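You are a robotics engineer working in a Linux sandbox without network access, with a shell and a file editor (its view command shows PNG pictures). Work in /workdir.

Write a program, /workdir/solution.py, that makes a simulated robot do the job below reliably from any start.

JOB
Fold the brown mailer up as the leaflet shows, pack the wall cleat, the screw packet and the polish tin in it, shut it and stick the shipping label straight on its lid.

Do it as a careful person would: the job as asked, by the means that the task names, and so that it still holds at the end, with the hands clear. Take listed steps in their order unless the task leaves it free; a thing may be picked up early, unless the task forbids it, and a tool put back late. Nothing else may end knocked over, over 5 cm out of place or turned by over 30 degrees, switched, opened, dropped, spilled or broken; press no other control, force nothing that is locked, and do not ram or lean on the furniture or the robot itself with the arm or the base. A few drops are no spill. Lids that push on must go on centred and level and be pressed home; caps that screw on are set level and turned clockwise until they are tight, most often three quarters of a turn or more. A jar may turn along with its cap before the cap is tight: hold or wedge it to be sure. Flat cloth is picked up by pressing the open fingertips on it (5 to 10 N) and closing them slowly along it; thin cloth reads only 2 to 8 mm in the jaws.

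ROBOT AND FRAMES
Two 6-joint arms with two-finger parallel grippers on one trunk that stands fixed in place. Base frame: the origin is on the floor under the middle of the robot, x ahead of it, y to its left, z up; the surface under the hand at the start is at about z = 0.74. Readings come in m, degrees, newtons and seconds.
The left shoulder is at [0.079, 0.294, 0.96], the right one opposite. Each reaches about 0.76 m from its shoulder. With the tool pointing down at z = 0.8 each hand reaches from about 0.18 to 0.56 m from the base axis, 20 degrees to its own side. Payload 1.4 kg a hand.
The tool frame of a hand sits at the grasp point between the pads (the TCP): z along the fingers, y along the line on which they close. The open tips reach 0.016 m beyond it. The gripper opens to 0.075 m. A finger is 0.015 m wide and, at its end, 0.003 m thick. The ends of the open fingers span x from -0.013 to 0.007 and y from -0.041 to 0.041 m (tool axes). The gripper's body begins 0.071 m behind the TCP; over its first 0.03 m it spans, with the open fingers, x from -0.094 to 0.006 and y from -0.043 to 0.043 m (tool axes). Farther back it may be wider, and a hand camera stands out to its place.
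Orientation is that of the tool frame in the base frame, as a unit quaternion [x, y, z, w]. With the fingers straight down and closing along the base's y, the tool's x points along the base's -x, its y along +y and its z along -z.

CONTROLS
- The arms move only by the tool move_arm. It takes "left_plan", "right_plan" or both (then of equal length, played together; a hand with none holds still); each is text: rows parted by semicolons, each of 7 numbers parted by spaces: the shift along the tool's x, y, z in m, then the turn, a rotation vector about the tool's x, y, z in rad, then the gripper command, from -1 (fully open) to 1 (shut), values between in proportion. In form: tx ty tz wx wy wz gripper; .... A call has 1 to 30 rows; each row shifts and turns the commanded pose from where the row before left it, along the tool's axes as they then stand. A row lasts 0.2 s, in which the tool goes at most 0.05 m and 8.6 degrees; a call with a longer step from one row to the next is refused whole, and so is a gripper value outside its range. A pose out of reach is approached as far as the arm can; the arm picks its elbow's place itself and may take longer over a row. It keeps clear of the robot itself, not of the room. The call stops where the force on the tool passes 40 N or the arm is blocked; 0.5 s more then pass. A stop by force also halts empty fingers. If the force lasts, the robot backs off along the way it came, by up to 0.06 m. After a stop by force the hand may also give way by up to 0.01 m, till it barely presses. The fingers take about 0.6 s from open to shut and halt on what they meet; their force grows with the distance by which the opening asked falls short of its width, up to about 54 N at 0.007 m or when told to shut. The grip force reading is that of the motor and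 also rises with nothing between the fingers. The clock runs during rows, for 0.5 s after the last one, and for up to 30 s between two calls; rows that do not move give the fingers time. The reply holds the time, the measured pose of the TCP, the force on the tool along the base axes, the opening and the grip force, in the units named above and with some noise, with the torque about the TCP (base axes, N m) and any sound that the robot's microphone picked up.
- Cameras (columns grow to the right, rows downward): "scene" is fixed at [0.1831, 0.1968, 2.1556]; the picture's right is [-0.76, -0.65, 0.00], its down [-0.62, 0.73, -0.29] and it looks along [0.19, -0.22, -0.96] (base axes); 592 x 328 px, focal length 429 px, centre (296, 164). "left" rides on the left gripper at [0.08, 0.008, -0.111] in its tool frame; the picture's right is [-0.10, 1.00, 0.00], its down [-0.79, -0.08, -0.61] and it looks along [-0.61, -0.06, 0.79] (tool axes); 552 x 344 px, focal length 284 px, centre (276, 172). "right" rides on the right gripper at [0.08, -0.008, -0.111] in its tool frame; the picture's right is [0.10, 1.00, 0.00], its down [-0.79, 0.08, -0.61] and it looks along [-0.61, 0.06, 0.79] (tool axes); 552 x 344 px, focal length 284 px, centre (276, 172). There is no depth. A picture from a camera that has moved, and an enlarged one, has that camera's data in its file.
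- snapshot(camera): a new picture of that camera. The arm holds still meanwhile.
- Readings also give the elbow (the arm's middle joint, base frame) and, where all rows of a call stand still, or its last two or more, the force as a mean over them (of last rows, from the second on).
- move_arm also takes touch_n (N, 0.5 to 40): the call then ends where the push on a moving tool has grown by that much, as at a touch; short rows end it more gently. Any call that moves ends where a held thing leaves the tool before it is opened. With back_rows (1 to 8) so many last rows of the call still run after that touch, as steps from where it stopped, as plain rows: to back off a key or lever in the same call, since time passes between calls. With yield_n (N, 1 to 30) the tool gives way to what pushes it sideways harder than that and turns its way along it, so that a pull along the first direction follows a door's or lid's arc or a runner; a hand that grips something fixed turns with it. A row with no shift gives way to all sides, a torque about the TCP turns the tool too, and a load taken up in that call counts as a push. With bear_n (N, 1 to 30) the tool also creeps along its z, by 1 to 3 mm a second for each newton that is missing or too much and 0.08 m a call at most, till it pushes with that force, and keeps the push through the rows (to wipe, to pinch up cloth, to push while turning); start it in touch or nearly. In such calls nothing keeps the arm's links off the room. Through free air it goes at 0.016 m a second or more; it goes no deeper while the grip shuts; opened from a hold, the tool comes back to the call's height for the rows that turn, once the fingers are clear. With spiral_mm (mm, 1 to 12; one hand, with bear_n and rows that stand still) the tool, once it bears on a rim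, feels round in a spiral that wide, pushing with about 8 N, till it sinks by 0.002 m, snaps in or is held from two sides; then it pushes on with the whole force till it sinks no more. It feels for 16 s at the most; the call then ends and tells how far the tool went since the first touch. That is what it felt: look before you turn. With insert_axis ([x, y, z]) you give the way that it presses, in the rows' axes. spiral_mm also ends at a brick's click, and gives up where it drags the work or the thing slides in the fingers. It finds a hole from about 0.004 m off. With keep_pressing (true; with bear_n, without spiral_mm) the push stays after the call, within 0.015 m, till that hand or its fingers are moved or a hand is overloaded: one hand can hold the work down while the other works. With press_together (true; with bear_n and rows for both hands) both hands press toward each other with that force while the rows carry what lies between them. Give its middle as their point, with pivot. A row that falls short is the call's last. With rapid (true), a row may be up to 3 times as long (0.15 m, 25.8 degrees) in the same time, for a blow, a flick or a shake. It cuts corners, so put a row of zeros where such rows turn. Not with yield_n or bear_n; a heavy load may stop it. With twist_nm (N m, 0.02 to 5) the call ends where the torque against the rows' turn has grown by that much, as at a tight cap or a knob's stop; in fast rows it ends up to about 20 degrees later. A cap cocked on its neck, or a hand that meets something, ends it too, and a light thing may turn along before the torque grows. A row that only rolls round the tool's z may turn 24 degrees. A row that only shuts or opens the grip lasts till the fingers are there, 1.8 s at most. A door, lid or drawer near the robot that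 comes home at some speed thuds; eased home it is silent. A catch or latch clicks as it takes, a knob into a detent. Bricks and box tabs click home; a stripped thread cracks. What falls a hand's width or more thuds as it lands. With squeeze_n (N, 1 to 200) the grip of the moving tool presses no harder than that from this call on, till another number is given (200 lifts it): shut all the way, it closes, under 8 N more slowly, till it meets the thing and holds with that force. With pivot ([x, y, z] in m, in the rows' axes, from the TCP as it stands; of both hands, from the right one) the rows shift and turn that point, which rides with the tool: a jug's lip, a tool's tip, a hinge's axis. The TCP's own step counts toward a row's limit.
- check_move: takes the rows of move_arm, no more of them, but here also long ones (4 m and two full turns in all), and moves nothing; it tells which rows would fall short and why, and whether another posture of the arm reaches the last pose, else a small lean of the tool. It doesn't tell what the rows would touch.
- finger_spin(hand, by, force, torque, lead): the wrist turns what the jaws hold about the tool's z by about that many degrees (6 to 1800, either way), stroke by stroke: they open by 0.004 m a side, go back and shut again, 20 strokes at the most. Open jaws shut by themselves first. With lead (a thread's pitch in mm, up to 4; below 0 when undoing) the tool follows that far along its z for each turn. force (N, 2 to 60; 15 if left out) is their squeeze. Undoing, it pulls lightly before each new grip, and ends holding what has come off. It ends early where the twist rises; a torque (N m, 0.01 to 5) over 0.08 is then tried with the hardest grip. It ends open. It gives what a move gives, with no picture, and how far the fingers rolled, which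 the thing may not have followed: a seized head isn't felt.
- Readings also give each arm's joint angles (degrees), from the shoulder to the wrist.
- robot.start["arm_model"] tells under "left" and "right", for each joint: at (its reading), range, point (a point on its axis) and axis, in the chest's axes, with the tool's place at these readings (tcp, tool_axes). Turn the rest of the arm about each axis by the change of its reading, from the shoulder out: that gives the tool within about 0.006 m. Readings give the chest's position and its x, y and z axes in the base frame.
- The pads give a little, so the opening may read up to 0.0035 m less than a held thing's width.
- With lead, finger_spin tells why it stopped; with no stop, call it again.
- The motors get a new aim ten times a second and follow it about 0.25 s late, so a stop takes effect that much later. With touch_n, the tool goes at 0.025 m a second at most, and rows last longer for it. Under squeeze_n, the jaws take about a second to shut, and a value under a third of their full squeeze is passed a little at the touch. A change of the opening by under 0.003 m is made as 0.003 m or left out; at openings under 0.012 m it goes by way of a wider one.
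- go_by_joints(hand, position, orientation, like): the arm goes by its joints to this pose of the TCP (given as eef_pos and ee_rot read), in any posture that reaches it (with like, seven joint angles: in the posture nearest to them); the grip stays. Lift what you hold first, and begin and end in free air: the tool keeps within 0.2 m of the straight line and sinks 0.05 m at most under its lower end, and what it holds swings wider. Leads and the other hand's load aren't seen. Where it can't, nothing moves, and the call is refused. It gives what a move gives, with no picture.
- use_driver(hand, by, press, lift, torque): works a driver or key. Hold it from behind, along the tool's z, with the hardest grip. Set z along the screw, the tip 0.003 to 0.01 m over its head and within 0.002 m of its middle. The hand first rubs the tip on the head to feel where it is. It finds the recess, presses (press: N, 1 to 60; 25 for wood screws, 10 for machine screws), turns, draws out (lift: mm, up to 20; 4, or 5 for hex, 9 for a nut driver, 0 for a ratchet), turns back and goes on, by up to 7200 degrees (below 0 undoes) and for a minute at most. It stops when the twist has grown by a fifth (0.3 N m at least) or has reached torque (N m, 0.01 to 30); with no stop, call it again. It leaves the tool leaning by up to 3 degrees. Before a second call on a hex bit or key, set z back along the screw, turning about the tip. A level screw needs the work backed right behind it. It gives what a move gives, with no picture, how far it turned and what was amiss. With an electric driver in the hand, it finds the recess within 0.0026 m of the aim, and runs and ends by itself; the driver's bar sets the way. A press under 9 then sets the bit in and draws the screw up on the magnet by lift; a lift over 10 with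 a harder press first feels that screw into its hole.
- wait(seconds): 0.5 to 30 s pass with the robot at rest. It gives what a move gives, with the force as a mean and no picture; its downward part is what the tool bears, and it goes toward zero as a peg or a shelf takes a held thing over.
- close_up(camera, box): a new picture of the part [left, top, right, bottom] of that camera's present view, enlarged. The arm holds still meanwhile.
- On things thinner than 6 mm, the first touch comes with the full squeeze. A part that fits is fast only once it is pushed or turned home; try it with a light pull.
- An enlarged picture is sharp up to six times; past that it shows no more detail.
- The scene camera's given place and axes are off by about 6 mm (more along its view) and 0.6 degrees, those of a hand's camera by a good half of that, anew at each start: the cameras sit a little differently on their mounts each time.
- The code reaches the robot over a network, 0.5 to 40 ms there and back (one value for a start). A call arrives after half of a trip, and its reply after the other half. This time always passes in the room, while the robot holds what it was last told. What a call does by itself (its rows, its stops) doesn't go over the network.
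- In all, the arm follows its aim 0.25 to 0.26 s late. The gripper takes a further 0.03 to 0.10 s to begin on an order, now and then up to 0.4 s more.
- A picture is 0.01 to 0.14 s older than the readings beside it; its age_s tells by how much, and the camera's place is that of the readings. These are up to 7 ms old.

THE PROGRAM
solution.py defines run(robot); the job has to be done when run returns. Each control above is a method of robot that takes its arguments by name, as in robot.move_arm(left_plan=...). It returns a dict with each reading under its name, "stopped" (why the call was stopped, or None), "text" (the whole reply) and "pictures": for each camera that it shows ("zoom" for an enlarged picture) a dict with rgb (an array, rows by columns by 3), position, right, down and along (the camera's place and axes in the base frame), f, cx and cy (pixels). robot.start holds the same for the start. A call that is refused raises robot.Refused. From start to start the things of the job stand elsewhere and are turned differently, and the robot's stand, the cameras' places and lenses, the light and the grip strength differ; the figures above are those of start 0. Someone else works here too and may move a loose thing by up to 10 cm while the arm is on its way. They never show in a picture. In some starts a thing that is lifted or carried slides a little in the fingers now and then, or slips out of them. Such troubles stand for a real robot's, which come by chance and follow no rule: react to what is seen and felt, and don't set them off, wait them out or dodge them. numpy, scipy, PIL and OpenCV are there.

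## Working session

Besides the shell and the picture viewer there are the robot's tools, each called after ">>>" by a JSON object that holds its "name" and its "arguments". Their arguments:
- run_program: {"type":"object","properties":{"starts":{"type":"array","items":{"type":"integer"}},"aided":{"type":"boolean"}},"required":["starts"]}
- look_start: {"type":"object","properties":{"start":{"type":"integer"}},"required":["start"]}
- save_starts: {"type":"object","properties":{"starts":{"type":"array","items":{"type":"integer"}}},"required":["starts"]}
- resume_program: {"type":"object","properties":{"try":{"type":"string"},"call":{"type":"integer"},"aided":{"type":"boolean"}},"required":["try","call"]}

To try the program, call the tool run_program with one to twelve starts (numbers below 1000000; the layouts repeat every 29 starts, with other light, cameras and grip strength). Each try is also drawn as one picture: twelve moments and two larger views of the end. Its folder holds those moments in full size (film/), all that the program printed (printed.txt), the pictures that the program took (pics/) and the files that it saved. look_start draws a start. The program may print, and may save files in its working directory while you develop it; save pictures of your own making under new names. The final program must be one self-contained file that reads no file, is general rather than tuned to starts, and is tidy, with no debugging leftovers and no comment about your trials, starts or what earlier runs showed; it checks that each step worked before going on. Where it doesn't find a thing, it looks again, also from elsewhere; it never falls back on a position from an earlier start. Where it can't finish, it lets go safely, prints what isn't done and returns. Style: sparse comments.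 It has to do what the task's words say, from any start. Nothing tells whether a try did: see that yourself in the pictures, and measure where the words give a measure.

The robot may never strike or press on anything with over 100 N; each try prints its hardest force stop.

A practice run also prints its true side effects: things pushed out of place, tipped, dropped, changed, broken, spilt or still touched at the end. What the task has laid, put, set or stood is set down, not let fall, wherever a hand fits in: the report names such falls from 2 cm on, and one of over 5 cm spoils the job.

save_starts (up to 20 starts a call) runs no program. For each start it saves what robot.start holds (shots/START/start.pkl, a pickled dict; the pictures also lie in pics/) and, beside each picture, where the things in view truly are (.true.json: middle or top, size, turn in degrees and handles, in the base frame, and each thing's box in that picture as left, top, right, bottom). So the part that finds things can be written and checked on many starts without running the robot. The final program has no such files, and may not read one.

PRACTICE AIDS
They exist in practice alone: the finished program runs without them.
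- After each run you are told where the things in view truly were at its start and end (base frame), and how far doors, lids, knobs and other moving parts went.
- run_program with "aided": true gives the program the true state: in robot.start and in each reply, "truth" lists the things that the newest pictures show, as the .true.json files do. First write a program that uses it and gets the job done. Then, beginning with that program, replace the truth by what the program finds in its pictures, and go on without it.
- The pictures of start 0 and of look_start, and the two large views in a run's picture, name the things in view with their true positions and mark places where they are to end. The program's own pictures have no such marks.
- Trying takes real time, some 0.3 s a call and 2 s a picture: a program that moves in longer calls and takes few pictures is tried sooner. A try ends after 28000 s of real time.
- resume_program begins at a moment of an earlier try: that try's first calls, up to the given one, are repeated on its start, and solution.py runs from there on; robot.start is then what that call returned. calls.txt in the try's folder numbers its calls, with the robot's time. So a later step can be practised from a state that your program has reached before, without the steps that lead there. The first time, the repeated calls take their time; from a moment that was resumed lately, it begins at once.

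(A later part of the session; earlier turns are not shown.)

```bash
cd /workdir && cat src/a_geom.py src/b_arm.py src/c_mailer.py
```

```text
"""Folds a roll-end mailer, packs it, shuts it and labels it with two arms."""
import cv2
import numpy as np
from scipy.ndimage import map_coordinates
from scipy.optimize import least_squares
from scipy.spatial.transform import Rotation

MM = 0.001
TABLE = 0.74
HANDS = ('left', 'right')
SIDE = {'left': 1, 'right': -1}
OTHER = {'left': 'right', 'right': 'left'}
EX, EY, EZ = np.eye(3)


class Trouble(Exception):
    """A step did not work."""


def vec(*values):
    return np.array(values, float)


def norm(v):
    return float(np.linalg.norm(v))


def unit(v):
    return np.asarray(v, float) / norm(v)


def cosd(a):
    return np.cos(np.radians(a))


def sind(a):
    return np.sin(np.radians(a))


def wrap(degrees, period=360):
    return (degrees + period / 2) % period - period / 2


def rot(rotvec):
    return cv2.Rodrigues(np.asarray(rotvec, float))[0]


def rotvec(matrix):
    return Rotation.from_matrix(matrix).as_rotvec()


def turn(axis, degrees):
    return rot(unit(axis) * np.radians(degrees))


def pose(R=None, p=(0, 0, 0)):
    T = np.eye(4)
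    T[:3, 3] = p
    if R is not None:
        T[:3, :3] = R
    return T


def inv(T):
    return pose(T[:3, :3].T, -T[:3, :3].T @ T[:3, 3])


def apply(T, points):
    return np.asarray(points, float) @ T[:3, :3].T + T[:3, 3]


def about(point, axis, degrees):
    R = turn(axis, degrees)
    return pose(R, point - R @ point)


def shifted(T, d):
    return pose(T[:3, :3], T[:3, 3] + d)


def nudge(x):
    return pose(rot(x[3:6]), x[:3])


def gap(A, B):
    """Shift and rotation vector that lead from pose A to pose B, in A's axes."""
    D = inv(A) @ B
    return np.r_[D[:3, 3], rotvec(D[:3, :3])]


def blend(A, B, t):
    R = A[:3, :3] @ rot(t * rotvec(A[:3, :3].T @ B[:3, :3]))
    return pose(R, A[:3, 3] + t * (B[:3, 3] - A[:3, 3]))


def axes(z, x):
    z = unit(z)
    x = unit(np.asarray(x, float) - z * np.dot(x, z))
    return np.c_[x, np.cross(z, x), z]


def on_table(x, y, yaw):
    return pose(turn(EZ, yaw), (x, y, TABLE))


def heading(T):
    return float(np.degrees(np.arctan2(T[1, 0], T[0, 0])))


# ---------------------------------------------------------------- arms

TIP = vec(0, 0, 16) * MM
JAW = 0.075
MOVING = [0, 1, 3, 4, 5, 6]


def tool(R, at, point=TIP):
    """The hand's pose with axes R that puts its given point at a place."""
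    return pose(R, np.asarray(at, float) - R @ point)


class Arm:
    """Closed-form kinematics of one arm, with the offsets of its joint readings."""

    def __init__(self, hand, start):
        model = start['arm_model'][hand]
        points = np.array(model['point'])[MOVING] + start['chest position']
        self.hand, self.side = hand, SIDE[hand]
        self.limits = np.radians(np.array(model['range'])[MOVING])
        self.base = vec(points[0, 0], points[0, 1], points[1, 2])
        self.offset = np.zeros(6)
        self.lift = 0.0
        self.mount = np.eye(4)

    SHOULDER, UPPER, FORE, WRIST = 0.02, 0.264, vec(0.245, 0.06), 0.074
    HAND = vec(0.044, 0, 0.1663)

    def chain(self, q):
        """Tool pose and the places of shoulder, elbow, wrist pitch and wrist yaw."""
        R1 = rot(EZ * (-self.side * q[0]))
        shoulder = self.base + R1[:, 0] * self.SHOULDER
        elbow = shoulder + R1 @ vec(np.sin(q[1]), 0, np.cos(q[1])) * self.UPPER
        R3 = R1 @ rot(EY * (q[1] + q[2] - np.pi / 2))
        pitch = elbow + R3 @ vec(self.FORE[0], 0, self.FORE[1])
        R4 = R3 @ rot(EY * q[3])
        wrist = pitch + R4[:, 0] * self.WRIST
        R = R4 @ rot(EZ * (self.side * (q[4] - np.pi / 2))) @ rot(EX * (-self.side * q[5])) @ np.c_[-EZ, EY, EX]
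        return pose(R, wrist + R @ self.HAND), (shoulder, elbow, pitch, wrist), R4

    def forward(self, q):
        return self.chain(q)[0]

    def inverse(self, T):
        """Joint angles for a pose, and how far inside their ranges they are (degrees)."""
        R = T[:3, :3]
        w = T[:3, 3] - R @ self.HAND - self.base
        yaw = np.arctan2(w[1], w[0])
        R = rot(-EZ * yaw) @ R
        pitch = np.pi / 2 + np.arctan2(-R[0, 2], -R[2, 2])
        swing = np.arcsin(np.clip(R[1, 2], -1, 1))
        rest = rot(-EZ * swing) @ rot(-EY * pitch) @ R
        roll = np.arctan2(rest[2, 1], rest[1, 1])
        x = np.hypot(w[0], w[1]) - self.SHOULDER - self.WRIST * np.cos(pitch)
        z = w[2] + self.WRIST * np.sin(pitch)
        fore, reach = norm(self.FORE), np.hypot(x, z)
        c = (reach ** 2 - self.UPPER ** 2 - fore ** 2) / (2 * self.UPPER * fore)
        bend = np.arccos(np.clip(c, -1, 1))
        q1 = np.arctan2(x, z) - np.arctan2(fore * np.sin(bend), self.UPPER + fore * np.cos(bend))
        q2 = bend + np.arctan2(self.FORE[1], self.FORE[0])
        q = vec(-self.side * yaw, q1, q2, pitch - q1 - q2 + np.pi / 2,
                np.pi / 2 + self.side * swing, -self.side * roll)
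        room = np.minimum(q - self.limits[:, 0], self.limits[:, 1] - q).min()
        return q, float(np.degrees(min(room, bend - 0.3 - max(c - 1, 0))))

    def to_true(self, T):
        return shifted(self.forward(self.inverse(T)[0] + self.offset), EZ * self.lift)

    def to_read(self, T):
        return self.forward(self.inverse(shifted(T, -EZ * self.lift))[0] - self.offset)

    def room(self, T):
        return self.inverse(T)[1]


# ---------------------------------------------------------------- the mailer's shape

CARD = 3 * MM


def both_sides(half):
    return half + [(-x, y) for x, y in half[::-1]]


def blank_panels():
    """name: (parent, hinge point, hinge axis, outline). x runs to the right, y to the lid; mm."""
    panels = {
        'floor': (None, (0, 0), (1, 0), both_sides([(103.3, -65.6), (103.3, 65.6)])),
        'front': ('floor', (0, -65.6), (-1, 0), both_sides([(100.4, -134.3), (100.4, -65.6)])),
        'back': ('floor', (0, 65.6), (1, 0), both_sides([(100.4, 65.6), (100.4, 134.5)])),
        'lid': ('back', (0, 134.5), (1, 0), both_sides([(92.4, 134.5), (92.4, 262.4)])),
        'tuck': ('lid', (0, 262.4), (1, 0), both_sides(
            [(87.5, 262.4), (87.5, 303), (85.8, 311.5), (81, 318.8), (74, 323.7), (65.5, 325.4)])),
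    }
    ear = [(100.4, 69), (157.5, 69), (161.5, 73), (161.5, 117), (137, 130.4), (100.4, 132.7)]
    sided = {
        'outer': ('floor', 103.3, [(103.3, -66.8), (172.4, -66.8), (172.4, 66.8), (103.3, 66.8)]),
        'top': ('outer', 172.4, [(172.4, -62.6), (179.1, -62.4), (179.1, 62.4), (172.4, 62.6)]),
        'inner': ('top', 179.1, [(179.1, -62.4), (246.4, -60), (246.4, -48), (249.4, -46), (249.4, -24),
                                 (246.4, -22), (246.4, 22), (249.4, 24), (249.4, 46), (246.4, 48),
                                 (246.4, 60), (179.1, 62.4)]),
        'back ear': ('back', 100.4, ear),
        'front ear': ('front', 100.4, [(x, -y) for x, y in ear[::-1]]),
        'wing': ('lid', 92.4, [(92.4, 138), (103, 139.8), (112, 143.5), (121, 149.8), (130, 158.5), (138, 168.5),
                               (145, 179.5), (152, 191.5), (152, 234.8), (92.4, 255.5)]),
    }
    for name, (parent, x, outline) in sided.items():
        for hand in HANDS:
            s = -SIDE[hand]
            panels[f'{hand} {name}'] = (f'{hand} {parent}' if parent in sided else parent, (s * x, 0), (0, -s),
                                        [(s * u, v) for u, v in outline][::s])
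    return {name: (parent, vec(*point, 1.5) * MM, vec(*axis, 0), np.array(outline, float) * MM)
            for name, (parent, point, axis, outline) in panels.items()}


PANELS = blank_panels()
NAMES = list(PANELS)


def inside(outline, points):
    """Which of the 2-D points lie within a polygon."""
    a, b = outline, np.roll(outline, -1, 0)
    x, y = points[..., 0, None], points[..., 1, None]
    spans = (a[:, 1] > y) != (b[:, 1] > y)
    cross = a[:, 0] + (y - a[:, 1]) * (b[:, 0] - a[:, 0]) / (b[:, 1] - a[:, 1] + 1e-12)
    return (spans & (x < cross)).sum(-1) % 2 == 1


def rim_samples(step=4 * MM):
    """Points on the cut edges: panel index, place and outward normal in the flat blank."""
    index, places, normals = [], [], []
    for k, name in enumerate(NAMES):
        outline = PANELS[name][3]
        for a, b in zip(outline, np.roll(outline, -1, 0)):
            if norm(b - a) < 5 * MM:
                continue
            count, along = max(1, int(norm(b - a) / step)), unit(b - a)
            for t in (np.arange(count) + 0.5) / count:
                index.append(k)
                places.append(np.r_[a + t * (b - a), CARD / 2])
                normals.append((along[1], -along[0], 0))
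    return np.array(index), np.array(places), np.array(normals)


RIM_PANEL, RIM, RIM_OUT = rim_samples()


class Mailer:
    """Where the mailer's floor lies and how far each panel is folded (degrees)."""

    def __init__(self, place, angles=None):
        self.place = place
        self.angles = dict.fromkeys(NAMES, 0.0) | (angles or {})

    def folded(self, angles):
        return Mailer(self.place, self.angles | angles)

    def frames(self):
        frames = {}
        for name, (parent, point, axis, _) in PANELS.items():
            frames[name] = frames[parent] @ about(point, axis, self.angles[name]) if parent else self.place
        return frames

    def at(self, x, y, z=0.0, panel='floor'):
        frame = self.place if panel == 'floor' else self.frames()[panel]
        return apply(frame, vec(x, y, z) * MM)

    def way(self, x, y, z=0.0):
        return self.place[:3, :3] @ vec(x, y, z)

    def hidden(self, eye, points, frames, but=None):
        """Which points have card between them and the eye."""
        covered = np.zeros(len(points), bool)
        for k, name in enumerate(NAMES):
            back = inv(frames[name])
            e, p = apply(back, eye), apply(back, points)
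            t = (CARD / 2 - e[2]) / (p[:, 2] - e[2] + 1e-12)
            before = (t > 0) & ((1 - t) * np.linalg.norm(p - e, axis=1) > 2 * MM)
            if but is not None:
                before &= but != k
            covered[before] |= inside(PANELS[name][3], (e + t[:, None] * (p - e))[before, :2])
        return covered
```

```bash
cd /workdir && cat src/d_vision.py src/e_rig.py
```

```text
# ---------------------------------------------------------------- seeing

class View:
    """A picture with its camera's pose T (columns: right, down, along)."""

    def __init__(self, picture, camera):
        self.camera, self.rgb = camera, picture['rgb']
        self.f, self.centre = picture['f'], vec(picture['cx'], picture['cy'])
        u, _, vt = np.linalg.svd(np.c_[picture['right'], picture['down'], picture['along']])
        self.given = pose(u @ vt, picture['position'])
        self.T = self.given
        self.size = vec(*self.rgb.shape[1::-1])
        smooth = cv2.GaussianBlur(self.rgb.astype(np.float32), (0, 0), 0.7)
        self.light = smooth.mean(2)
        self.warm = (smooth[..., 0] - smooth[..., 1]) / (self.light + 10)
        self.yellow = (smooth[..., 1] - smooth[..., 2]) / (self.light + 10)

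    def project(self, points, T=None):
        d = apply(inv(self.T if T is None else T), points)
        return self.centre + self.f * d[..., :2] / np.maximum(d[..., 2:], 1e-3)

    def rays(self, pixels):
        d = (np.asarray(pixels, float) - self.centre) / self.f
        return np.concatenate([d, np.ones(d.shape[:-1] + (1,))], -1) @ self.T[:3, :3].T

    def on_level(self, pixels, z):
        d = self.rays(pixels)
        return self.T[:3, 3] + d * ((z - self.T[2, 3]) / d[..., 2:])

    def sample(self, image, pixels, outside=np.nan):
        return map_coordinates(image, [pixels[..., 1] - 0.5, pixels[..., 0] - 0.5], order=1, cval=outside)


def grid(low, high, step, z):
    x, y = np.meshgrid(np.arange(low[0], high[0], step), np.arange(low[1], high[1], step))
    return np.stack([x, y, np.full_like(x, z)], -1)


def find_blank(view):
    """Best match of the flat blank's shape to the card-coloured part of the scene: pose and score."""
    step, low = 4 * MM, vec(-0.25, -0.85)
    pixels = view.project(grid(low, (1.15, 0.75), step, TABLE))
    warm, yellow = view.sample(view.warm, pixels, 0), view.sample(view.yellow, pixels, 0)
    green = warm < -0.08
    card = (warm > 0.1) & (warm < 0.45) & (yellow > 0.1)
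    evidence = (card * 1.0 - green * 1.0).astype(np.float32)
    best = (-np.inf, None)
    for yaw in range(-180, 180, 3):
        shape = np.zeros((181, 181), np.uint8)
        for panel in PANELS.values():
            corners = panel[3] @ turn(EZ, yaw)[:2, :2].T / step + 90
            cv2.fillPoly(shape, [np.round(corners * 16).astype(np.int32)], 1, shift=4)
        ring = cv2.dilate(shape, np.ones((9, 9), np.uint8)) - shape
        match = cv2.matchTemplate(evidence, shape.astype(np.float32) - ring, cv2.TM_CCORR)
        _, score, _, spot = cv2.minMaxLoc(match)
        score /= shape.sum() + ring.sum()
        if score > best[0]:
            best = (score, on_table(*(low + (vec(*spot) + 90) * step), yaw))
    return best[1], best[0]


def rim_in_view(view, mailer, T):
    """The edge points that stand out against the background, and their outward normals."""
    frames = mailer.frames()
    stack = np.array([frames[name] for name in NAMES])[RIM_PANEL]
    points = np.einsum('nij,nj->ni', stack[:, :3, :3], RIM) + stack[:, :3, 3]
    out, up = np.einsum('nij,nj->ni', stack[:, :3, :3], RIM_OUT), stack[:, :3, 2]
    sight = T[:3, 3] - points
    lean = -np.sign((sight * out).sum(1) * (sight * up).sum(1))
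    return points + up * (lean * CARD / 2)[:, None], out, up, frames


def edge_offsets(view, pixels, normals, span):
    """Along each normal, how far off the step from card colour to another lies, and its height."""
    s = np.arange(-span - 2, span + 2.01, 0.5)
    line = pixels[:, None] + s[:, None] * normals[:, None]
    warm = view.sample(view.warm, line)
    lit = view.sample(view.light, line, 0) > 0.4 * np.percentile(view.light, 75)
    drop = np.nan_to_num(warm[:, :-4] - warm[:, 4:]) * (lit[:, :-4] & lit[:, 4:] & (warm[:, :-4] < 0.5))
    k, rows = np.clip(drop.argmax(1), 2, drop.shape[1] - 3), np.arange(len(pixels))
    near = np.stack([drop[rows, k + j] for j in range(-2, 3)], 1).clip(0) ** 2
    return s[2:-2][k] + 0.5 * (near @ np.arange(-2, 3)) / (near.sum(1) + 1e-9), drop[rows, k]


def fit_flat(views, mailer, spans, sd=(0.01, 0.05)):
    """Fits one camera's pose to the blank's outline: pose, its information matrix, points that fit."""
    T = start = views[0].T
    prior = np.diag(np.repeat(sd, 3) ** -2.0)
    flat = ~np.any([inside(panel[3], (RIM + 5 * MM * RIM_OUT)[:, :2]) for panel in PANELS.values()], 0)
    for span in spans:
        points, out, up, _ = rim_in_view(views[0], mailer, T)
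        found = []
        for view in views:
            pixels = view.project(points, T)
            along = view.project(points + np.cross(up, out) * MM, T) - pixels
            normals = along[:, ::-1] * (1, -1) / (np.linalg.norm(along, axis=1)[:, None] + 1e-9)
            normals *= np.sign(((view.project(points + out * MM, T) - pixels) * normals).sum(1))[:, None]
            offset, height = edge_offsets(view, pixels, normals, span)
            ok = flat & (height > 0.1)
            found.append((view, points[ok], normals[ok], ((pixels * normals).sum(1) + offset)[ok]))

        def misfit(T):
            return np.concatenate([(v.project(p, T) * n).sum(1) - aim for v, p, n, aim in found])

        for _ in range(4):
            r = misfit(T)
            J = np.stack([(misfit(T @ nudge(d)) - r) / 1e-5 for d in np.eye(6) * 1e-5], 1)
            w = 1 / (1 + (r / (0.15 * span)) ** 2) / (0.3 * span) ** 2
            info = J.T @ (J * w[:, None])
            T = T @ nudge(-np.linalg.solve(info + prior, J.T @ (w * r) + prior @ gap(start, T)))
    return T, info, int((np.abs(r) < 1).sum())


def fingertips(view, hand_pose):
    """Pixels of the two open fingers' points, or None where they do not stand out."""
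    spots = []
    for side in (-1, 1):
        point = vec(5, side * 38.3, 16) * MM
        pixel, behind = view.project(apply(hand_pose, [point, point - EZ * 5 * MM + EY * side * MM]))
        scale = view.f / 284
        patch = pixel + grid((-16 * scale,) * 2, (16 * scale,) * 2, 0.25 * scale, 0)[..., :2]
        light = view.sample(view.light, patch, 255)
        dark, bright = np.percentile(light, 3), np.percentile(light, 60)
        if bright < 1.6 * dark + 8:
            return None
        count, labels, stats, _ = cv2.connectedComponentsWithStats((light < (dark + bright) / 2).astype(np.uint8))
        finger = patch[labels == 1 + stats[1:, cv2.CC_STAT_AREA].argmax()]
        depth = finger @ unit(pixel - behind)
        spots.append(finger[depth > depth.max() - 1.5 * scale].mean(0))
    return np.array(spots)



def rim_points(mailer):
    frames = mailer.frames()
    stack = np.array([frames[name] for name in NAMES])[RIM_PANEL]
    return np.einsum('nij,nj->ni', stack[:, :3, :3], RIM) + stack[:, :3, 3]


def refit(views, mailer, free=(), spans=(10, 6, 3, 2), sd=(0.01, 0.05, 15)):
    """Fits the mailer's place and the free panels' angles to its outline against the table."""
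    spread = np.r_[sd[0], sd[0], sd[1], [sd[2]] * len(free)]

    def varied(x):
        return Mailer(mailer.place @ nudge(vec(x[0], x[1], 0, 0, 0, x[2])),
                      mailer.angles | {name: mailer.angles[name] + d for name, d in zip(free, x[3:])})

    x = np.zeros(len(spread))
    for span in spans:
        guess, found = varied(x), []
        for view in views:
            points, out, up, frames = rim_in_view(view, guess, view.T)
            pixels = view.project(points)
            along = view.project(points + np.cross(up, out) * MM) - pixels
            normals = along[:, ::-1] * (1, -1) / (np.linalg.norm(along, axis=1)[:, None] + 1e-9)
            normals *= np.sign(((view.project(points + out * MM) - pixels) * normals).sum(1))[:, None]
            offset, height = edge_offsets(view, pixels, normals, span)
            eye = view.T[:3, 3]
            behind = view.on_level(pixels + normals * 4, TABLE - 5 * MM)
            ok = (height > 0.1) & ~guess.hidden(eye, behind, frames)
            found.append((view, ok, (points - rim_points(guess))[ok], normals[ok],
                          ((pixels * normals).sum(1) + offset)[ok]))

        def misfit(x):
            rim = rim_points(varied(x))
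            return np.concatenate([(v.project(rim[ok] + d) * n).sum(1) - aim for v, ok, d, n, aim in found])

        for _ in range(3):
            r = misfit(x)
            J = np.stack([(misfit(x + d) - r) / 1e-3 for d in np.diag(spread) * 1e-3], 1)
            w = 1 / (1 + (r / (0.15 * span)) ** 2) / (0.3 * span) ** 2
            x = x - spread * np.linalg.solve(J.T @ (J * w[:, None]) + np.eye(len(x)), J.T @ (w * r) + x / spread)
    return varied(x), int((np.abs(r) < 1).sum())

# ---------------------------------------------------------------- moving

DOWN = axes(-EZ, -EX)


def grip_for(width):
    return float(np.clip(1 - 2 * width / JAW, -1, 1))


class Rig:
    """The robot in calibrated coordinates."""

    def __init__(self, robot):
        self.robot, self.reply = robot, robot.start
        self.arm = {hand: Arm(hand, robot.start) for hand in HANDS}
        self.aim = {hand: self.read(hand) for hand in HANDS}
        self.grip = dict.fromkeys(HANDS, -1.0)
        self.scene = View(robot.start['pictures']['scene'], 'scene')
        for hand in HANDS:
            self.arm[hand].camera = inv(self.read(hand)) @ View(robot.start['pictures'][hand], hand).given

    def read(self, hand):
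        return pose(Rotation.from_quat(self.reply[hand + '_ee_rot']).as_matrix(), self.reply[hand + '_eef_pos'])

    def where(self, hand):
        return self.arm[hand].to_true(self.read(hand))

    def goal(self, hand):
        return self.arm[hand].to_true(self.aim[hand])

    def force(self, hand):
        return np.array(self.reply.get(hand + '_mean force', self.reply[hand + '_contact_force']))

    def width(self, hand):
        return self.reply[hand + '_grip_width']

    def move(self, paths, step=0.04, swing=7.5, rest=0, **options):
        """Plays lists of poses, or of (pose, jaw width), one list for each hand."""
        tracks = {hand: [] for hand in paths}
        last = {hand: self.goal(hand) for hand in paths}
        for k in range(max(map(len, paths.values()))):
            legs, count = {}, 1
            for hand, path in paths.items():
                target = path[min(k, len(path) - 1)]
                if isinstance(target, tuple):
                    target, self.grip[hand] = target[0], grip_for(target[1])
                d = gap(last[hand], target)
                count = max(count, int(np.ceil(max(norm(d[:3]) / step, np.degrees(norm(d[3:])) / swing) - 1e-3)))
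                legs[hand] = target
            for hand, target in legs.items():
                tracks[hand] += [(self.arm[hand].to_read(blend(last[hand], target, (i + 1) / count)), self.grip[hand])
                                 for i in range(count)]
                last[hand] = target
        for track in tracks.values():
            track += track[-1:] * rest
        self.play(tracks, **options)

    def play(self, tracks, **options):
        while any(tracks.values()):
            plans = {}
            for hand, track in tracks.items():
                rows = []
                for target, grip in track[:30]:
                    d = gap(self.aim[hand], target)
                    d *= min(1, 0.0495 / (norm(d[:3]) + 1e-9), 0.149 / (norm(d[3:]) + 1e-9))
                    rows.append(' '.join(f'{v:.6f}' for v in (*d, grip)))
                    self.aim[hand] = self.aim[hand] @ nudge(d)
                plans[hand + '_plan'] = ';'.join(rows)
                del track[:30]
            self.reply = self.robot.move_arm(**plans, **options)
            text = self.reply['text']
            if self.reply['stopped'] or 'out of reach' in text:
                for hand in tracks:
                    self.aim[hand] = self.read(hand)
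                raise Trouble(self.reply['stopped'] or text[text.index('out of reach'):].split('\n')[0])

    def go(self, hand, *path, **options):
        self.move({hand: list(path)}, **options)

    def look(self, camera, box=None):
        if box is None:
            view = View(self.robot.snapshot(camera=camera)['pictures'][camera], camera)
        else:
            view = View(self.robot.close_up(camera=camera, box=[int(v) for v in box])['pictures']['zoom'], camera)
        if camera == 'scene':
            view.T = self.scene.T
        else:
            arm = self.arm[camera]
            view.read = view.given @ inv(arm.camera)
            view.hand = arm.to_true(view.read)
            view.T = view.hand @ arm.camera @ arm.mount
        return view

    def zoom(self, points, margin=0.02):
        """An enlarged picture of the scene camera that holds these points."""
        pixels = self.scene.project(points)
        pad = margin * self.scene.f / norm(np.mean(points, 0) - self.scene.T[:3, 3])
        size = self.scene.size
        half = size / 2 * np.clip(((np.ptp(pixels, axis=0) + 2 * pad) / size).max(), 1 / 6, 1)
        middle = np.clip((pixels.min(0) + pixels.max(0)) / 2, half, size - half)
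        return self.look('scene', np.r_[middle - half, middle + half])
```

```bash
cd /workdir && cat src/f_calib.py src/g_fold.py src/x_dev.py src/x1.py tools/build.py tools/lib.py
```

```text
# ---------------------------------------------------------------- calibration

def parked(hand):
    return tool(turn(EZ, SIDE[hand] * 5) @ DOWN, (0.27, SIDE[hand] * 0.32, 0.96))


def weigh(info, floor):
    """Whitening matrix for a pose measured with this information and some play."""
    covariance = np.linalg.inv(info + np.eye(6) * 1e-3) + np.diag(np.square(floor))
    return np.linalg.cholesky(np.linalg.inv(covariance)).T


def survey(rig):
    """Finds the blank; returns it with the scene camera's pose relative to it."""
    view = rig.look('scene')
    place, score = find_blank(view)
    if score < 0.4:
        raise Trouble('the flat mailer is not to be seen')
    mailer = Mailer(place)
    close = rig.zoom(apply(place, RIM))
    close.T = view.T = fit_flat([view], mailer, (5, 3, 2))[0]
    T, info, _ = fit_flat([close], mailer, (6, 3, 2, 2))
    return mailer, inv(place) @ T, info


def sight_poses(hand, centre):
    s = SIDE[hand]
    for x, y, z, yaw, out, lean in ((0.00, 0.12, 0.15, 0, 0, 0), (0.00, 0.13, 0.07, -60, 0, -20),
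                                    (0.06, 0.04, 0.10, -90, 25, 0), (-0.03, 0.02, 0.08, -40, 10, 25),
                                    (0.04, -0.03, 0.12, -45, 40, 0), (0.12, 0.10, 0.08, -10, 30, -20),
                                    (0.02, 0.10, 0.09, 35, 10, 0), (0.00, 0.06, 0.17, -20, 15, 10)):
        R = turn(EZ, s * yaw) @ turn(EY, -out) @ turn(EX, s * lean) @ DOWN
        yield tool(R, (centre[0] + x, centre[1] + s * y, TABLE + z))


def calibrate(rig):
    """Fits joint offsets and camera mounts to pictures of the flat blank."""
    rig.move({hand: [(parked(hand), JAW)] for hand in HANDS})
    mailer, scene, scene_info = survey(rig)
    centre = np.clip(mailer.at(0, 60)[:2] - (0.05, 0), (0.33, -0.06), (0.38, 0.06))
    shots, tips = [], {hand: [] for hand in HANDS}
    for hand in HANDS:
        arm = rig.arm[hand]
        for target in sight_poses(hand, centre):
            if arm.room(target) < 4:
                continue
            rig.go(hand, target, rest=2)
            view = rig.look(hand)
            T, info, count = fit_flat([view], mailer, (30, 20, 12, 6, 3, 2))
            spots = fingertips(view, view.hand)
            if spots is not None:
                tips[hand].append((spots - view.centre) / view.f)
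            if count > 50:
                shots.append((arm, arm.inverse(view.read)[0], inv(mailer.place) @ T,
                              weigh(info, [1.2 * MM] * 3 + [0.005] * 3)))
        rig.go(hand, parked(hand))
    scene_weight = weigh(scene_info, [0.2 * MM] * 3 + [0.0002] * 3)
    spread = np.r_[np.tile([0.03] * 6 + [0.003] * 3 + [0.005] * 3 + [0.002], 2), [0.006] * 3 + [0.008] * 3, [0.05] * 3]

    def take(x):
        for hand, part in zip(HANDS, (x[:13], x[13:26])):
            arm = rig.arm[hand]
            arm.offset, arm.mount, arm.lift = part[:6].copy(), nudge(part[6:12]), part[12]
        rig.scene.T = rig.scene.given @ nudge(x[26:32])
        return mailer.place @ nudge(vec(x[32], x[33], 0, 0, 0, x[34]))

    def misfit(x):
        place = take(x)
        r = [x / spread, scene_weight @ gap(place @ scene, rig.scene.T)]
        for arm, q, seen, weight in shots:
            camera = shifted(arm.forward(q + arm.offset), EZ * arm.lift) @ arm.camera @ arm.mount
            r.append(weight @ gap(place @ seen, camera))
        for hand in HANDS:
            arm = rig.arm[hand]
            d = apply(inv(arm.camera @ arm.mount), vec((5.5, -38.3, 15.5), (5.5, 38.3, 15.5)) * MM)
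            r.append(((d[:, :2] / d[:, 2:] - np.median(tips[hand], 0)) / 0.001).ravel())
        return np.concatenate(r)

    fit = least_squares(misfit, np.zeros(35), x_scale=spread, loss='soft_l1', f_scale=2)
    mailer.place = take(fit.x)
    print('calib', len(shots), np.sqrt(np.mean(fit.fun ** 2)), np.degrees(fit.x[:6]), np.degrees(fit.x[13:19]), fit.x[6:9] * 1000, fit.x[19:22] * 1000, fit.x[[12, 25]] * 1000, mailer.place[:3, 3] * 1000, heading(mailer.place), [np.std(tips[h], 0).max() * 284 for h in HANDS])
    return mailer



# ---------------------------------------------------------------- folding

BELOW = -4


class Side:
    """One hand's view of the mailer, in mm: u points from the middle to the hand's side, y to the lid, z up."""

    def __init__(self, rig, mailer, hand):
        self.rig, self.mailer, self.hand, self.s = rig, mailer, hand, -SIDE[hand]

    def at(self, u, y, z, panel='floor'):
        return self.mailer.at(self.s * u, y, z, panel)

    def facing(self, inward=0, away=0, yaw=0):
        """Hand axes: the fingers point inward and away by these angles; at yaw 0 they close along u."""
        R = turn(EY, self.s * inward) @ turn(EX, away) @ turn(EZ, self.s * yaw) @ axes(-EZ, -EY)
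        return self.mailer.place[:3, :3] @ R

    def tip(self, R, u, y, z, out=0):
        """The pose with the fingertips' middle, or the point out mm toward the outer finger, at a place."""
        return tool(R, self.at(u, y, z), TIP + EY * SIDE[self.hand] * out * MM)

    def go(self, *path, **options):
        self.rig.go(self.hand, *path, **options)


def arc(hinge, radius, angle):
    return hinge + radius * cosd(angle), radius * sind(angle)


def hold_down(side, R, u, y, jaw=0, depth=7):
    side.go((side.tip(R, u, y, 40), jaw), rest=1)
    side.go(side.tip(R, u, y, 3 - depth), step=0.012, rest=1)


def crease_back_ear(rig, mailer, hand):
    side, other = Side(rig, mailer, hand), Side(rig, mailer, OTHER[hand])
    hold_down(other, other.facing(20, 10), 60, 96)
    R = side.facing(12)
    side.go((side.tip(R, 167, 96, 40, 20), 0.04), rest=1)
    side.go(side.tip(R, 167, 96, BELOW, 20), step=0.012, rest=1)
    side.go(*[side.tip(R, u - 16, 96, z + BELOW, 20) for u, z in (arc(100.4, 61, a) for a in range(0, 61, 10))],
            step=0.006)
    dbg('lifted', side)
    R = side.facing(30)
    side.go(side.tip(side.facing(12), 165, 96, 45, 20), (side.tip(R, 180, 96, 30), 0), side.tip(R, 175, 96, 6),
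            step=0.015, rest=1)
    dbg('out', side)
    side.go(*[side.tip(R, u, 96, z) for u, z in ((152, 6), (135, 20), (105, 36), (75, 34), (58, 22), (52, 8), (52, -4))],
            step=0.012, rest=2)
    dbg('flat', side)
    side.go(side.tip(R, 52, 96, 20), side.tip(R, 62, 96, 55), side.tip(R, 100, 96, 85), step=0.02)
    dbg('free', side)
    rig.move({h: [shifted(rig.goal(h), EZ * 0.08), parked(h)] for h in HANDS})

# ---- dev harness
import pickle, base64, traceback
np.set_printoptions(precision=1, suppress=True, linewidth=200)
class Counter:
    def __init__(s, robot, n=0): s._r = robot; s.n = n; s.start = robot.start; s.Refused = robot.Refused; s.truth = {}; s.views = []
    def __getattr__(s, name):
        f = getattr(s._r, name)
        def g(**kw):
            s.n += 1
            r = f(**kw)
            for t in r.get('truth', []) or []:
                s.truth[t['name']] = t; t['call'] = s.n
            for l in r['text'].split('\n'):
                if any(w in l for w in ('sound', 'click', 'thud', 'heard', 'crack')): print('  [%d] %s' % (s.n, l))
            return r
        return g
def save(name, rig, **more):
    r = rig.robot
    st = dict(aim=rig.aim, grip=rig.grip, reply={k: v for k, v in rig.reply.items() if k not in ('pictures', 'arm_model')}, arm={h: vars(a) for h, a in rig.arm.items()},
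              scene={k: v for k, v in vars(rig.scene).items() if k in ('camera', 'f', 'centre', 'given', 'T', 'size')})
    st['extra'] = {k: v for k, v in vars(rig).items() if k not in ('robot', 'aim', 'grip', 'reply', 'arm', 'scene')}
    more = {k: (('M', vars(v)) if isinstance(v, Mailer) else v) for k, v in more.items()}
    pickle.dump((r.n, st, more), open('ck_%s.pkl' % name, 'wb'))
    print('CK', name, r.n, 't', rig.reply['time_s'])
def restore(robot):
    n, st, more = pickle.loads(base64.b64decode(STATE))
    rig = mk(Rig, dict(aim=st['aim'], grip=st['grip'], reply=st['reply'], arm={h: mk(Arm, a) for h, a in st['arm'].items()}, scene=mk(View, st['scene']), **st['extra']))
    more = {k: (mk(Mailer, v[1]) if isinstance(v, tuple) and isinstance(v[0], str) and v[0] == 'M' else v) for k, v in more.items()}
    rig.robot = Counter(robot, n) if robot else None
    return rig, more
def mk(c, d):
    o = c.__new__(c); vars(o).update(d); return o
SHORT = lambda n: n.replace('brown mailer ', '').replace('left ', 'L').replace('right ', 'R').replace(' wall', '').replace('wall ', '').replace('lid wing', 'wing').replace(' flap', '')
def tell(rig, tag='', cams=('scene',), pts=None):
    r = rig.robot; n0 = r.n
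    for c in cams:
        if c == 'scene' and pts is not None: rig.zoom(pts)
        else: rig.look(c)
    T = {k: t for k, t in r.truth.items() if t['call'] > n0}
    m = T.get('brown mailer')
    print('[%d] %s' % (r.n, tag), m and (m['centre'], m['yaw'], m['tilt']), ' '.join('%s=%.0f' % (SHORT(k), t['now']) for k, t in sorted(T.items()) if 'now' in t and abs(t['now']) > 0.7))
def tipat(rig, m, h, point=TIP):
    return apply(inv(m.place), apply(rig.where(h), point)) * 1000
def relook(rig, m, free=()):
    v = rig.zoom(rim_points(m))
    m2, n = refit([v], m, free, spans=(20, 12, 6, 3, 2))
    t = rig.robot.truth.get('brown mailer')
    print('  refit', m2.place[:2, 3] * 1000, round(heading(m2.place), 1), n, {k: round(m2.angles[k]) for k in free}, t and (t['centre'], t['yaw']))
    return m2
def dbg(tag, side, cam=None):
    rig, h = side.rig, side.hand
    p = tipat(rig, side.mailer, h) * (side.s, 1, 1)
    print(tag, h[0], p, rig.force(h), 'w%.1f' % (rig.width(h) * 1000), end=' ')
    tell(rig, '', cams=(cam or h,))
def run(robot):
    rig,st=restore(robot); m=st['m']
    for h in HANDS:
        crease_back_ear(rig,m,h)
        m=relook(rig,m.folded({h+' back ear':93}),[h+' back ear'])
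    tell(rig,'',pts=rim_points(m))
    save('ears',rig,m=m)
import sys,glob,base64,os
os.chdir('/workdir')
src=''.join(open(f).read() for f in sorted(glob.glob('src/[a-w]_*.py')))+open('src/x_dev.py').read()
if len(sys.argv)>2:
    b=open(sys.argv[2],'rb').read(); src+='STATE=%r\n'%base64.b64encode(b).decode()
    import pickletools
    for op,arg,_ in pickletools.genops(b):
        if op.name.startswith('BININT'): print('resume call',arg); break
src+=open(sys.argv[1]).read()
compile(src,'solution.py','exec'); open('solution.py','w').write(src)
import glob,pickle,json,sys,os
sys.path.insert(0,'/workdir/tools')
for _f in sorted(glob.glob('/workdir/src/[a-w]_*.py'))+['/workdir/src/x_dev.py']:
    exec(compile(open(_f).read(),_f,'exec'))
from mont import mont
def shot(n): return pickle.load(open('/workdir/shots/%d/start.pkl'%n,'rb'))
def truth(n): return {t['name']:t for t in json.load(open(sorted(glob.glob('/workdir/shots/%d/pics/*scene*.true.json'%n))[0]))['things']}
def loadck(f):
    global STATE
    STATE=base64.b64encode(open(f,'rb').read()); return restore(None)
def loadpic(f):
    j=json.load(open(f.replace('.png','.json'))); j['rgb']=cv2.imread(f)[...,::-1].copy(); return j

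# ---- offline collision model
def _seg(a,b,n): return np.linspace(np.array(a,float),np.array(b,float),n)
def _finger():
    P=[]
    for z in list(np.arange(16,-20,-4.0))+list(np.arange(-20,-65,-7.0)):
        xm=np.interp(-z,[-16,-8,0,12,24,35,42,49,54,64],[-6,-12,-22,-34,-46,-58,-68,-82,-94,-94]); t=np.interp(-z,[-16,55],[2.5,20])
        for x in np.linspace(xm,6,max(2,int((6-xm)/10)+1)):
            P+= [(x,0,z),(x,t,z)]
    return np.array(P)
FING=_finger()
BODY=np.array([(x,y,z) for x in np.linspace(-94,6,8) for y in np.linspace(-45,45,7) for z in (-64,-80,-95)]
  +[(-44+30*cosd(a),30*sind(a),z) for a in range(0,360,30) for z in (-105,-125,-145)]
  +[(80+a,b,-111+c) for a in (-15,15) for b in (-21,0,21) for c in (-15,15)]+[(x,y,-111) for x in range(-10,80,12) for y in (-6,6)],float)
def hand_pts(T,w,fingers=True):
    F=[FING*(1,s,1)+(0,s*w*500,0) for s in (-1,1)]
    if fingers=='only': return apply(T,np.vstack(F)*MM)
    if not fingers: F=[f[f[:,2]<-20] for f in F]
    return apply(T,np.vstack(F+[BODY])*MM)
def arm_balls(arm,T):
    q,_=arm.inverse(arm.to_read(T)); _,(s,e,p,w),R4=arm.chain(q)
    C=np.vstack([_seg(e,p,7),_seg(p,w,3),w+R4[:,2]*0.04,w-R4[:,2]*0.03]); return C,np.r_[[0.035]*7,[0.036]*3,0.033,0.033]
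def poly_dist(o,p):
    a,b=o,np.roll(o,-1,0); d=b-a
    t=np.clip(((p[:,None]-a)*d).sum(-1)/(d*d).sum(-1),0,1)
    return np.linalg.norm(p[:,None]-a-t[...,None]*d,axis=-1).min(1)*~inside(o,p)
def panel_gaps(m,P,r=0,names=None):
    fr=m.frames(); out={}
    for n in names or NAMES:
        q=apply(inv(fr[n]),P); out[n]=float((np.hypot(poly_dist(PANELS[n][3],q[:,:2]),q[:,2]-CARD/2)-CARD/2-r).min())*1000
    return out
def body_gap(P,r=0): return float((np.maximum(P[:,0]-0.162,P[:,2]-0.862)-r).min())*1000
def report(arm,T,w,m=None,skip=(),fingers=True):
    H=hand_pts(T,w,fingers); C,r=arm_balls(arm,T)
    o=dict(room=arm.room(arm.to_read(T)),table=min((hand_pts(T,w,False)[:,2]-TABLE).min(),(C[:,2]-r-TABLE).min())*1000,body=min(body_gap(H),body_gap(C[5:],r[5:])))
    if m is not None:
        names=[n for n in NAMES if n not in skip]
        g=panel_gaps(m,H,names=names); g2=panel_gaps(m,C,r,names=names); g={k:min(g[k],g2[k]) for k in g}
        k=min(g,key=g.get); o[k]=g[k]
    return o
def fmt(o): return ' '.join('%s=%.0f'%kv for kv in o.items())
def arms_gap(arms,Ts,ws):
    S=[]
    for h in HANDS:
        H=hand_pts(Ts[h],ws[h]); C,r=arm_balls(arms[h],Ts[h]); S.append((np.vstack([H,C]),np.r_[np.zeros(len(H)),r]))
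    from scipy.spatial.distance import cdist
    return float((cdist(S[0][0],S[1][0])-S[0][1][:,None]-S[1][1]).min())*1000
def draw(m,hands,eye,at,arms=None,f=700,size=(460,360),label=''):
    """hands: list of (hand,T,w); eye, at in mailer mm"""
    eye,at=m.at(*eye),m.at(*at); z=unit(at-eye); x=unit(np.cross(z,EZ if abs(z[2])<0.99 else m.way(0,1))); C=inv(pose(np.c_[x,np.cross(z,x),z],eye))
    im=np.full((size[1],size[0],3),(90,120,80),np.uint8); zb=np.full(im.shape[:2],0.0)
    U,V=np.meshgrid((np.arange(size[0])-size[0]/2)/f,(np.arange(size[1])-size[1]/2)/f)
    def face(P,col):
        q=apply(C,P); n=np.cross(q[1]-q[0],q[2]-q[0])
        for k in range(3,len(q)):
            if norm(n)<1e-9: n=np.cross(q[1]-q[0],q[k]-q[0])
        if norm(n)<1e-12 or q[:,2].min()<0.02: return
        n=unit(n); px=np.round((q[:,:2]/q[:,2:]*f+np.array(size)/2)*16).astype(np.int32)
        mk=np.zeros(im.shape[:2],np.uint8); cv2.fillPoly(mk,[px],1,shift=4); cv2.polylines(mk,[px],True,2,shift=4)
        iz=(n[0]*U+n[1]*V+n[2])/(n@q[0]+1e-12); iz=np.clip(iz,1/q[:,2].max(),1/q[:,2].min()); ok=(mk>0)&(iz>zb-1e-4); zb[ok]=iz[ok]
        im[ok]=np.array(col)*(0.6+0.4*abs(n@unit((0.3,-0.5,-0.8)))); im[ok&(mk==2)]=np.array(col)*0.45
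    def prism(T,A,B,col):
        A,B=apply(T,np.array(A,float)),apply(T,np.array(B,float)); face(A,col); face(B,col)
        for i in range(len(A)): face(np.array([A[i-1],A[i],B[i]]),col); face(np.array([A[i-1],B[i],B[i-1]]),col)
    def box(T,lo,hi,col): prism(T,*[[vec(x,y,z)*MM for x,y in ((lo[0],lo[1]),(hi[0],lo[1]),(hi[0],hi[1]),(lo[0],hi[1]))] for z in (lo[2],hi[2])],col)
    for n,T in m.frames().items():
        o=PANELS[n][3]
        for zz,col in ((0,(110,150,200)),(CARD,(130,190,235))): face(apply(T,np.c_[o,np.full(len(o),zz)]),col)
    for h,T,w in hands:
        col=(200,120,120) if h=='left' else (120,120,210)
        ol=[(6,16),(-6,16),(-22,0),(-58,-35),(-94,-54),(-94,-64),(6,-64)]
        for s in (-1,1): prism(T,[vec(x,s*w*500,z)*MM for x,z in ol],[vec(x,s*(w*500+2.5+(16-z)*17.5/71),z)*MM for x,z in ol],col)
        box(T,(-94,-45,-95),(6,45,-64),col); box(T,(-70,-26,-190),(-18,26,-95),col); box(T,(66,-14,-125),(94,14,-97),(60,60,60)); box(T,(-18,-4,-115),(66,4,-107),(60,60,60))
    cv2.putText(im,label,(3,size[1]-5),cv2.FONT_HERSHEY_SIMPLEX,0.4,(255,255,255),1)
    return im
ARMS={h:Arm(h,shot(16)) for h in HANDS}
```

View /workdir/start0/pics/000_scene.png

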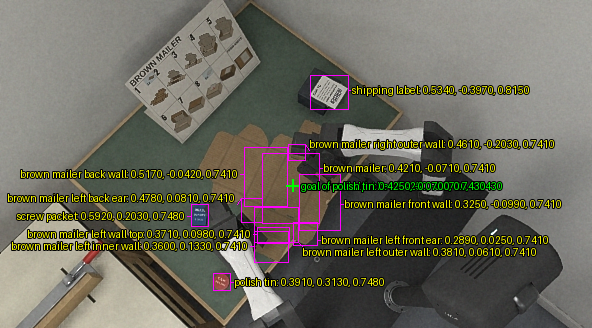

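```bash
cd /workdir && ls runs/022_start16 runs/022_start16/pics | head -60; cat runs/022_start16/printed.txt; ls v | head -50; cat tools/mont.py
```

```text
runs/022_start16:
calls.txt
ck_ears.pkl
film
film.png
pics
printed.txt
solution.py

runs/022_start16/pics:
054_left.json
054_left.png
056_left.json
056_left.png
059_left.json
059_left.png
061_left.json
061_left.png
063_zoom.json
063_zoom.png
071_right.json
071_right.png
074_right.json
074_right.png
076_right.json
076_right.png
079_right.json
079_right.png
081_zoom.json
081_zoom.png
082_zoom.json
082_zoom.png
lifted l [114.9  95.1  50.8] [0.3 6.9 3.2] w40.3 [43]  ([0.359, -0.008, 0.742], -86.0, 0) Lback ear=53
out l [175.8  97.1   8.3] [-0.2 -0.8  2.2] w0.0 [45]  ([0.359, -0.008, 0.742], -86.0, 0) Lback ear=22
flat l [55.5 91.2  5.6] [-4.3  8.9 16.6] w0.0 [47]  ([0.359, -0.008, 0.742], -86.0, 0) Lback ear=172
free l [100.7  98.5  81.3] [ 5.9 -1.9 -2.7] w0.0 [49]  ([0.359, -0.008, 0.742], -86.0, 0) Lback ear=92
  refit [358.7  -1.7] -84.9 410 {'left back ear': 93} ([0.359, -0.008, 0.742], -86.0)
lifted r [119.1  94.1  51. ] [ 2.3 -8.8  5.8] w40.7 [57]  ([0.364, -0.012, 0.742], -87.0, 0) Lback ear=172 Rback ear=52
out r [175.4  94.5   8.1] [-1.9 -0.5  1.6] w0.0 [59]  ([0.364, -0.012, 0.742], -87.0, 0) Lback ear=172 Rback ear=22
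flat r [54.9 92.1  8.1] [-3.5 -9.7 17. ] w0.0 [61]  ([0.364, -0.012, 0.742], -87.0, 0) Lback ear=172 Rback ear=172
free r [98.7 98.2 81.6] [ 0.  -0.5 -1.1] w0.0 [63]  ([0.364, -0.012, 0.742], -87.0, 0) Lback ear=172 Rback ear=92
  refit [363.8  -6.4] -86.3 378 {'right back ear': 96} ([0.364, -0.013, 0.742], -88.0)
[66]  ([0.364, -0.013, 0.742], -88.0, 0) Lback ear=104
CK ears 66 t 90.7
a.png
b.png
import sys,cv2,numpy as np
def mont(files,cols,out,scale=1,labels=None):
    ims=[cv2.imread(f) if isinstance(f,str) else f for f in files]
    ims=[cv2.resize(i,None,fx=scale,fy=scale,interpolation=cv2.INTER_CUBIC if scale>1 else cv2.INTER_AREA) for i in ims]
    h=max(i.shape[0] for i in ims); w=max(i.shape[1] for i in ims)
    rows=(len(ims)+cols-1)//cols
    M=np.zeros((rows*h,cols*w,3),np.uint8)
    for k,i in enumerate(ims):
        r,c=divmod(k,cols)
        M[r*h:r*h+i.shape[0],c*w:c*w+i.shape[1]]=i
        lab=labels[k] if labels else (files[k].replace('/pics','').replace('.png','')[-24:] if isinstance(files[k],str) else str(k))
        cv2.putText(M,lab,(c*w+3,r*h+12),cv2.FONT_HERSHEY_SIMPLEX,0.4,(0,255,255),1)
    cv2.imwrite(out,M)
if __name__=='__main__':
    mont(sys.argv[4:],int(sys.argv[2]),sys.argv[1],float(sys.argv[3]))
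```

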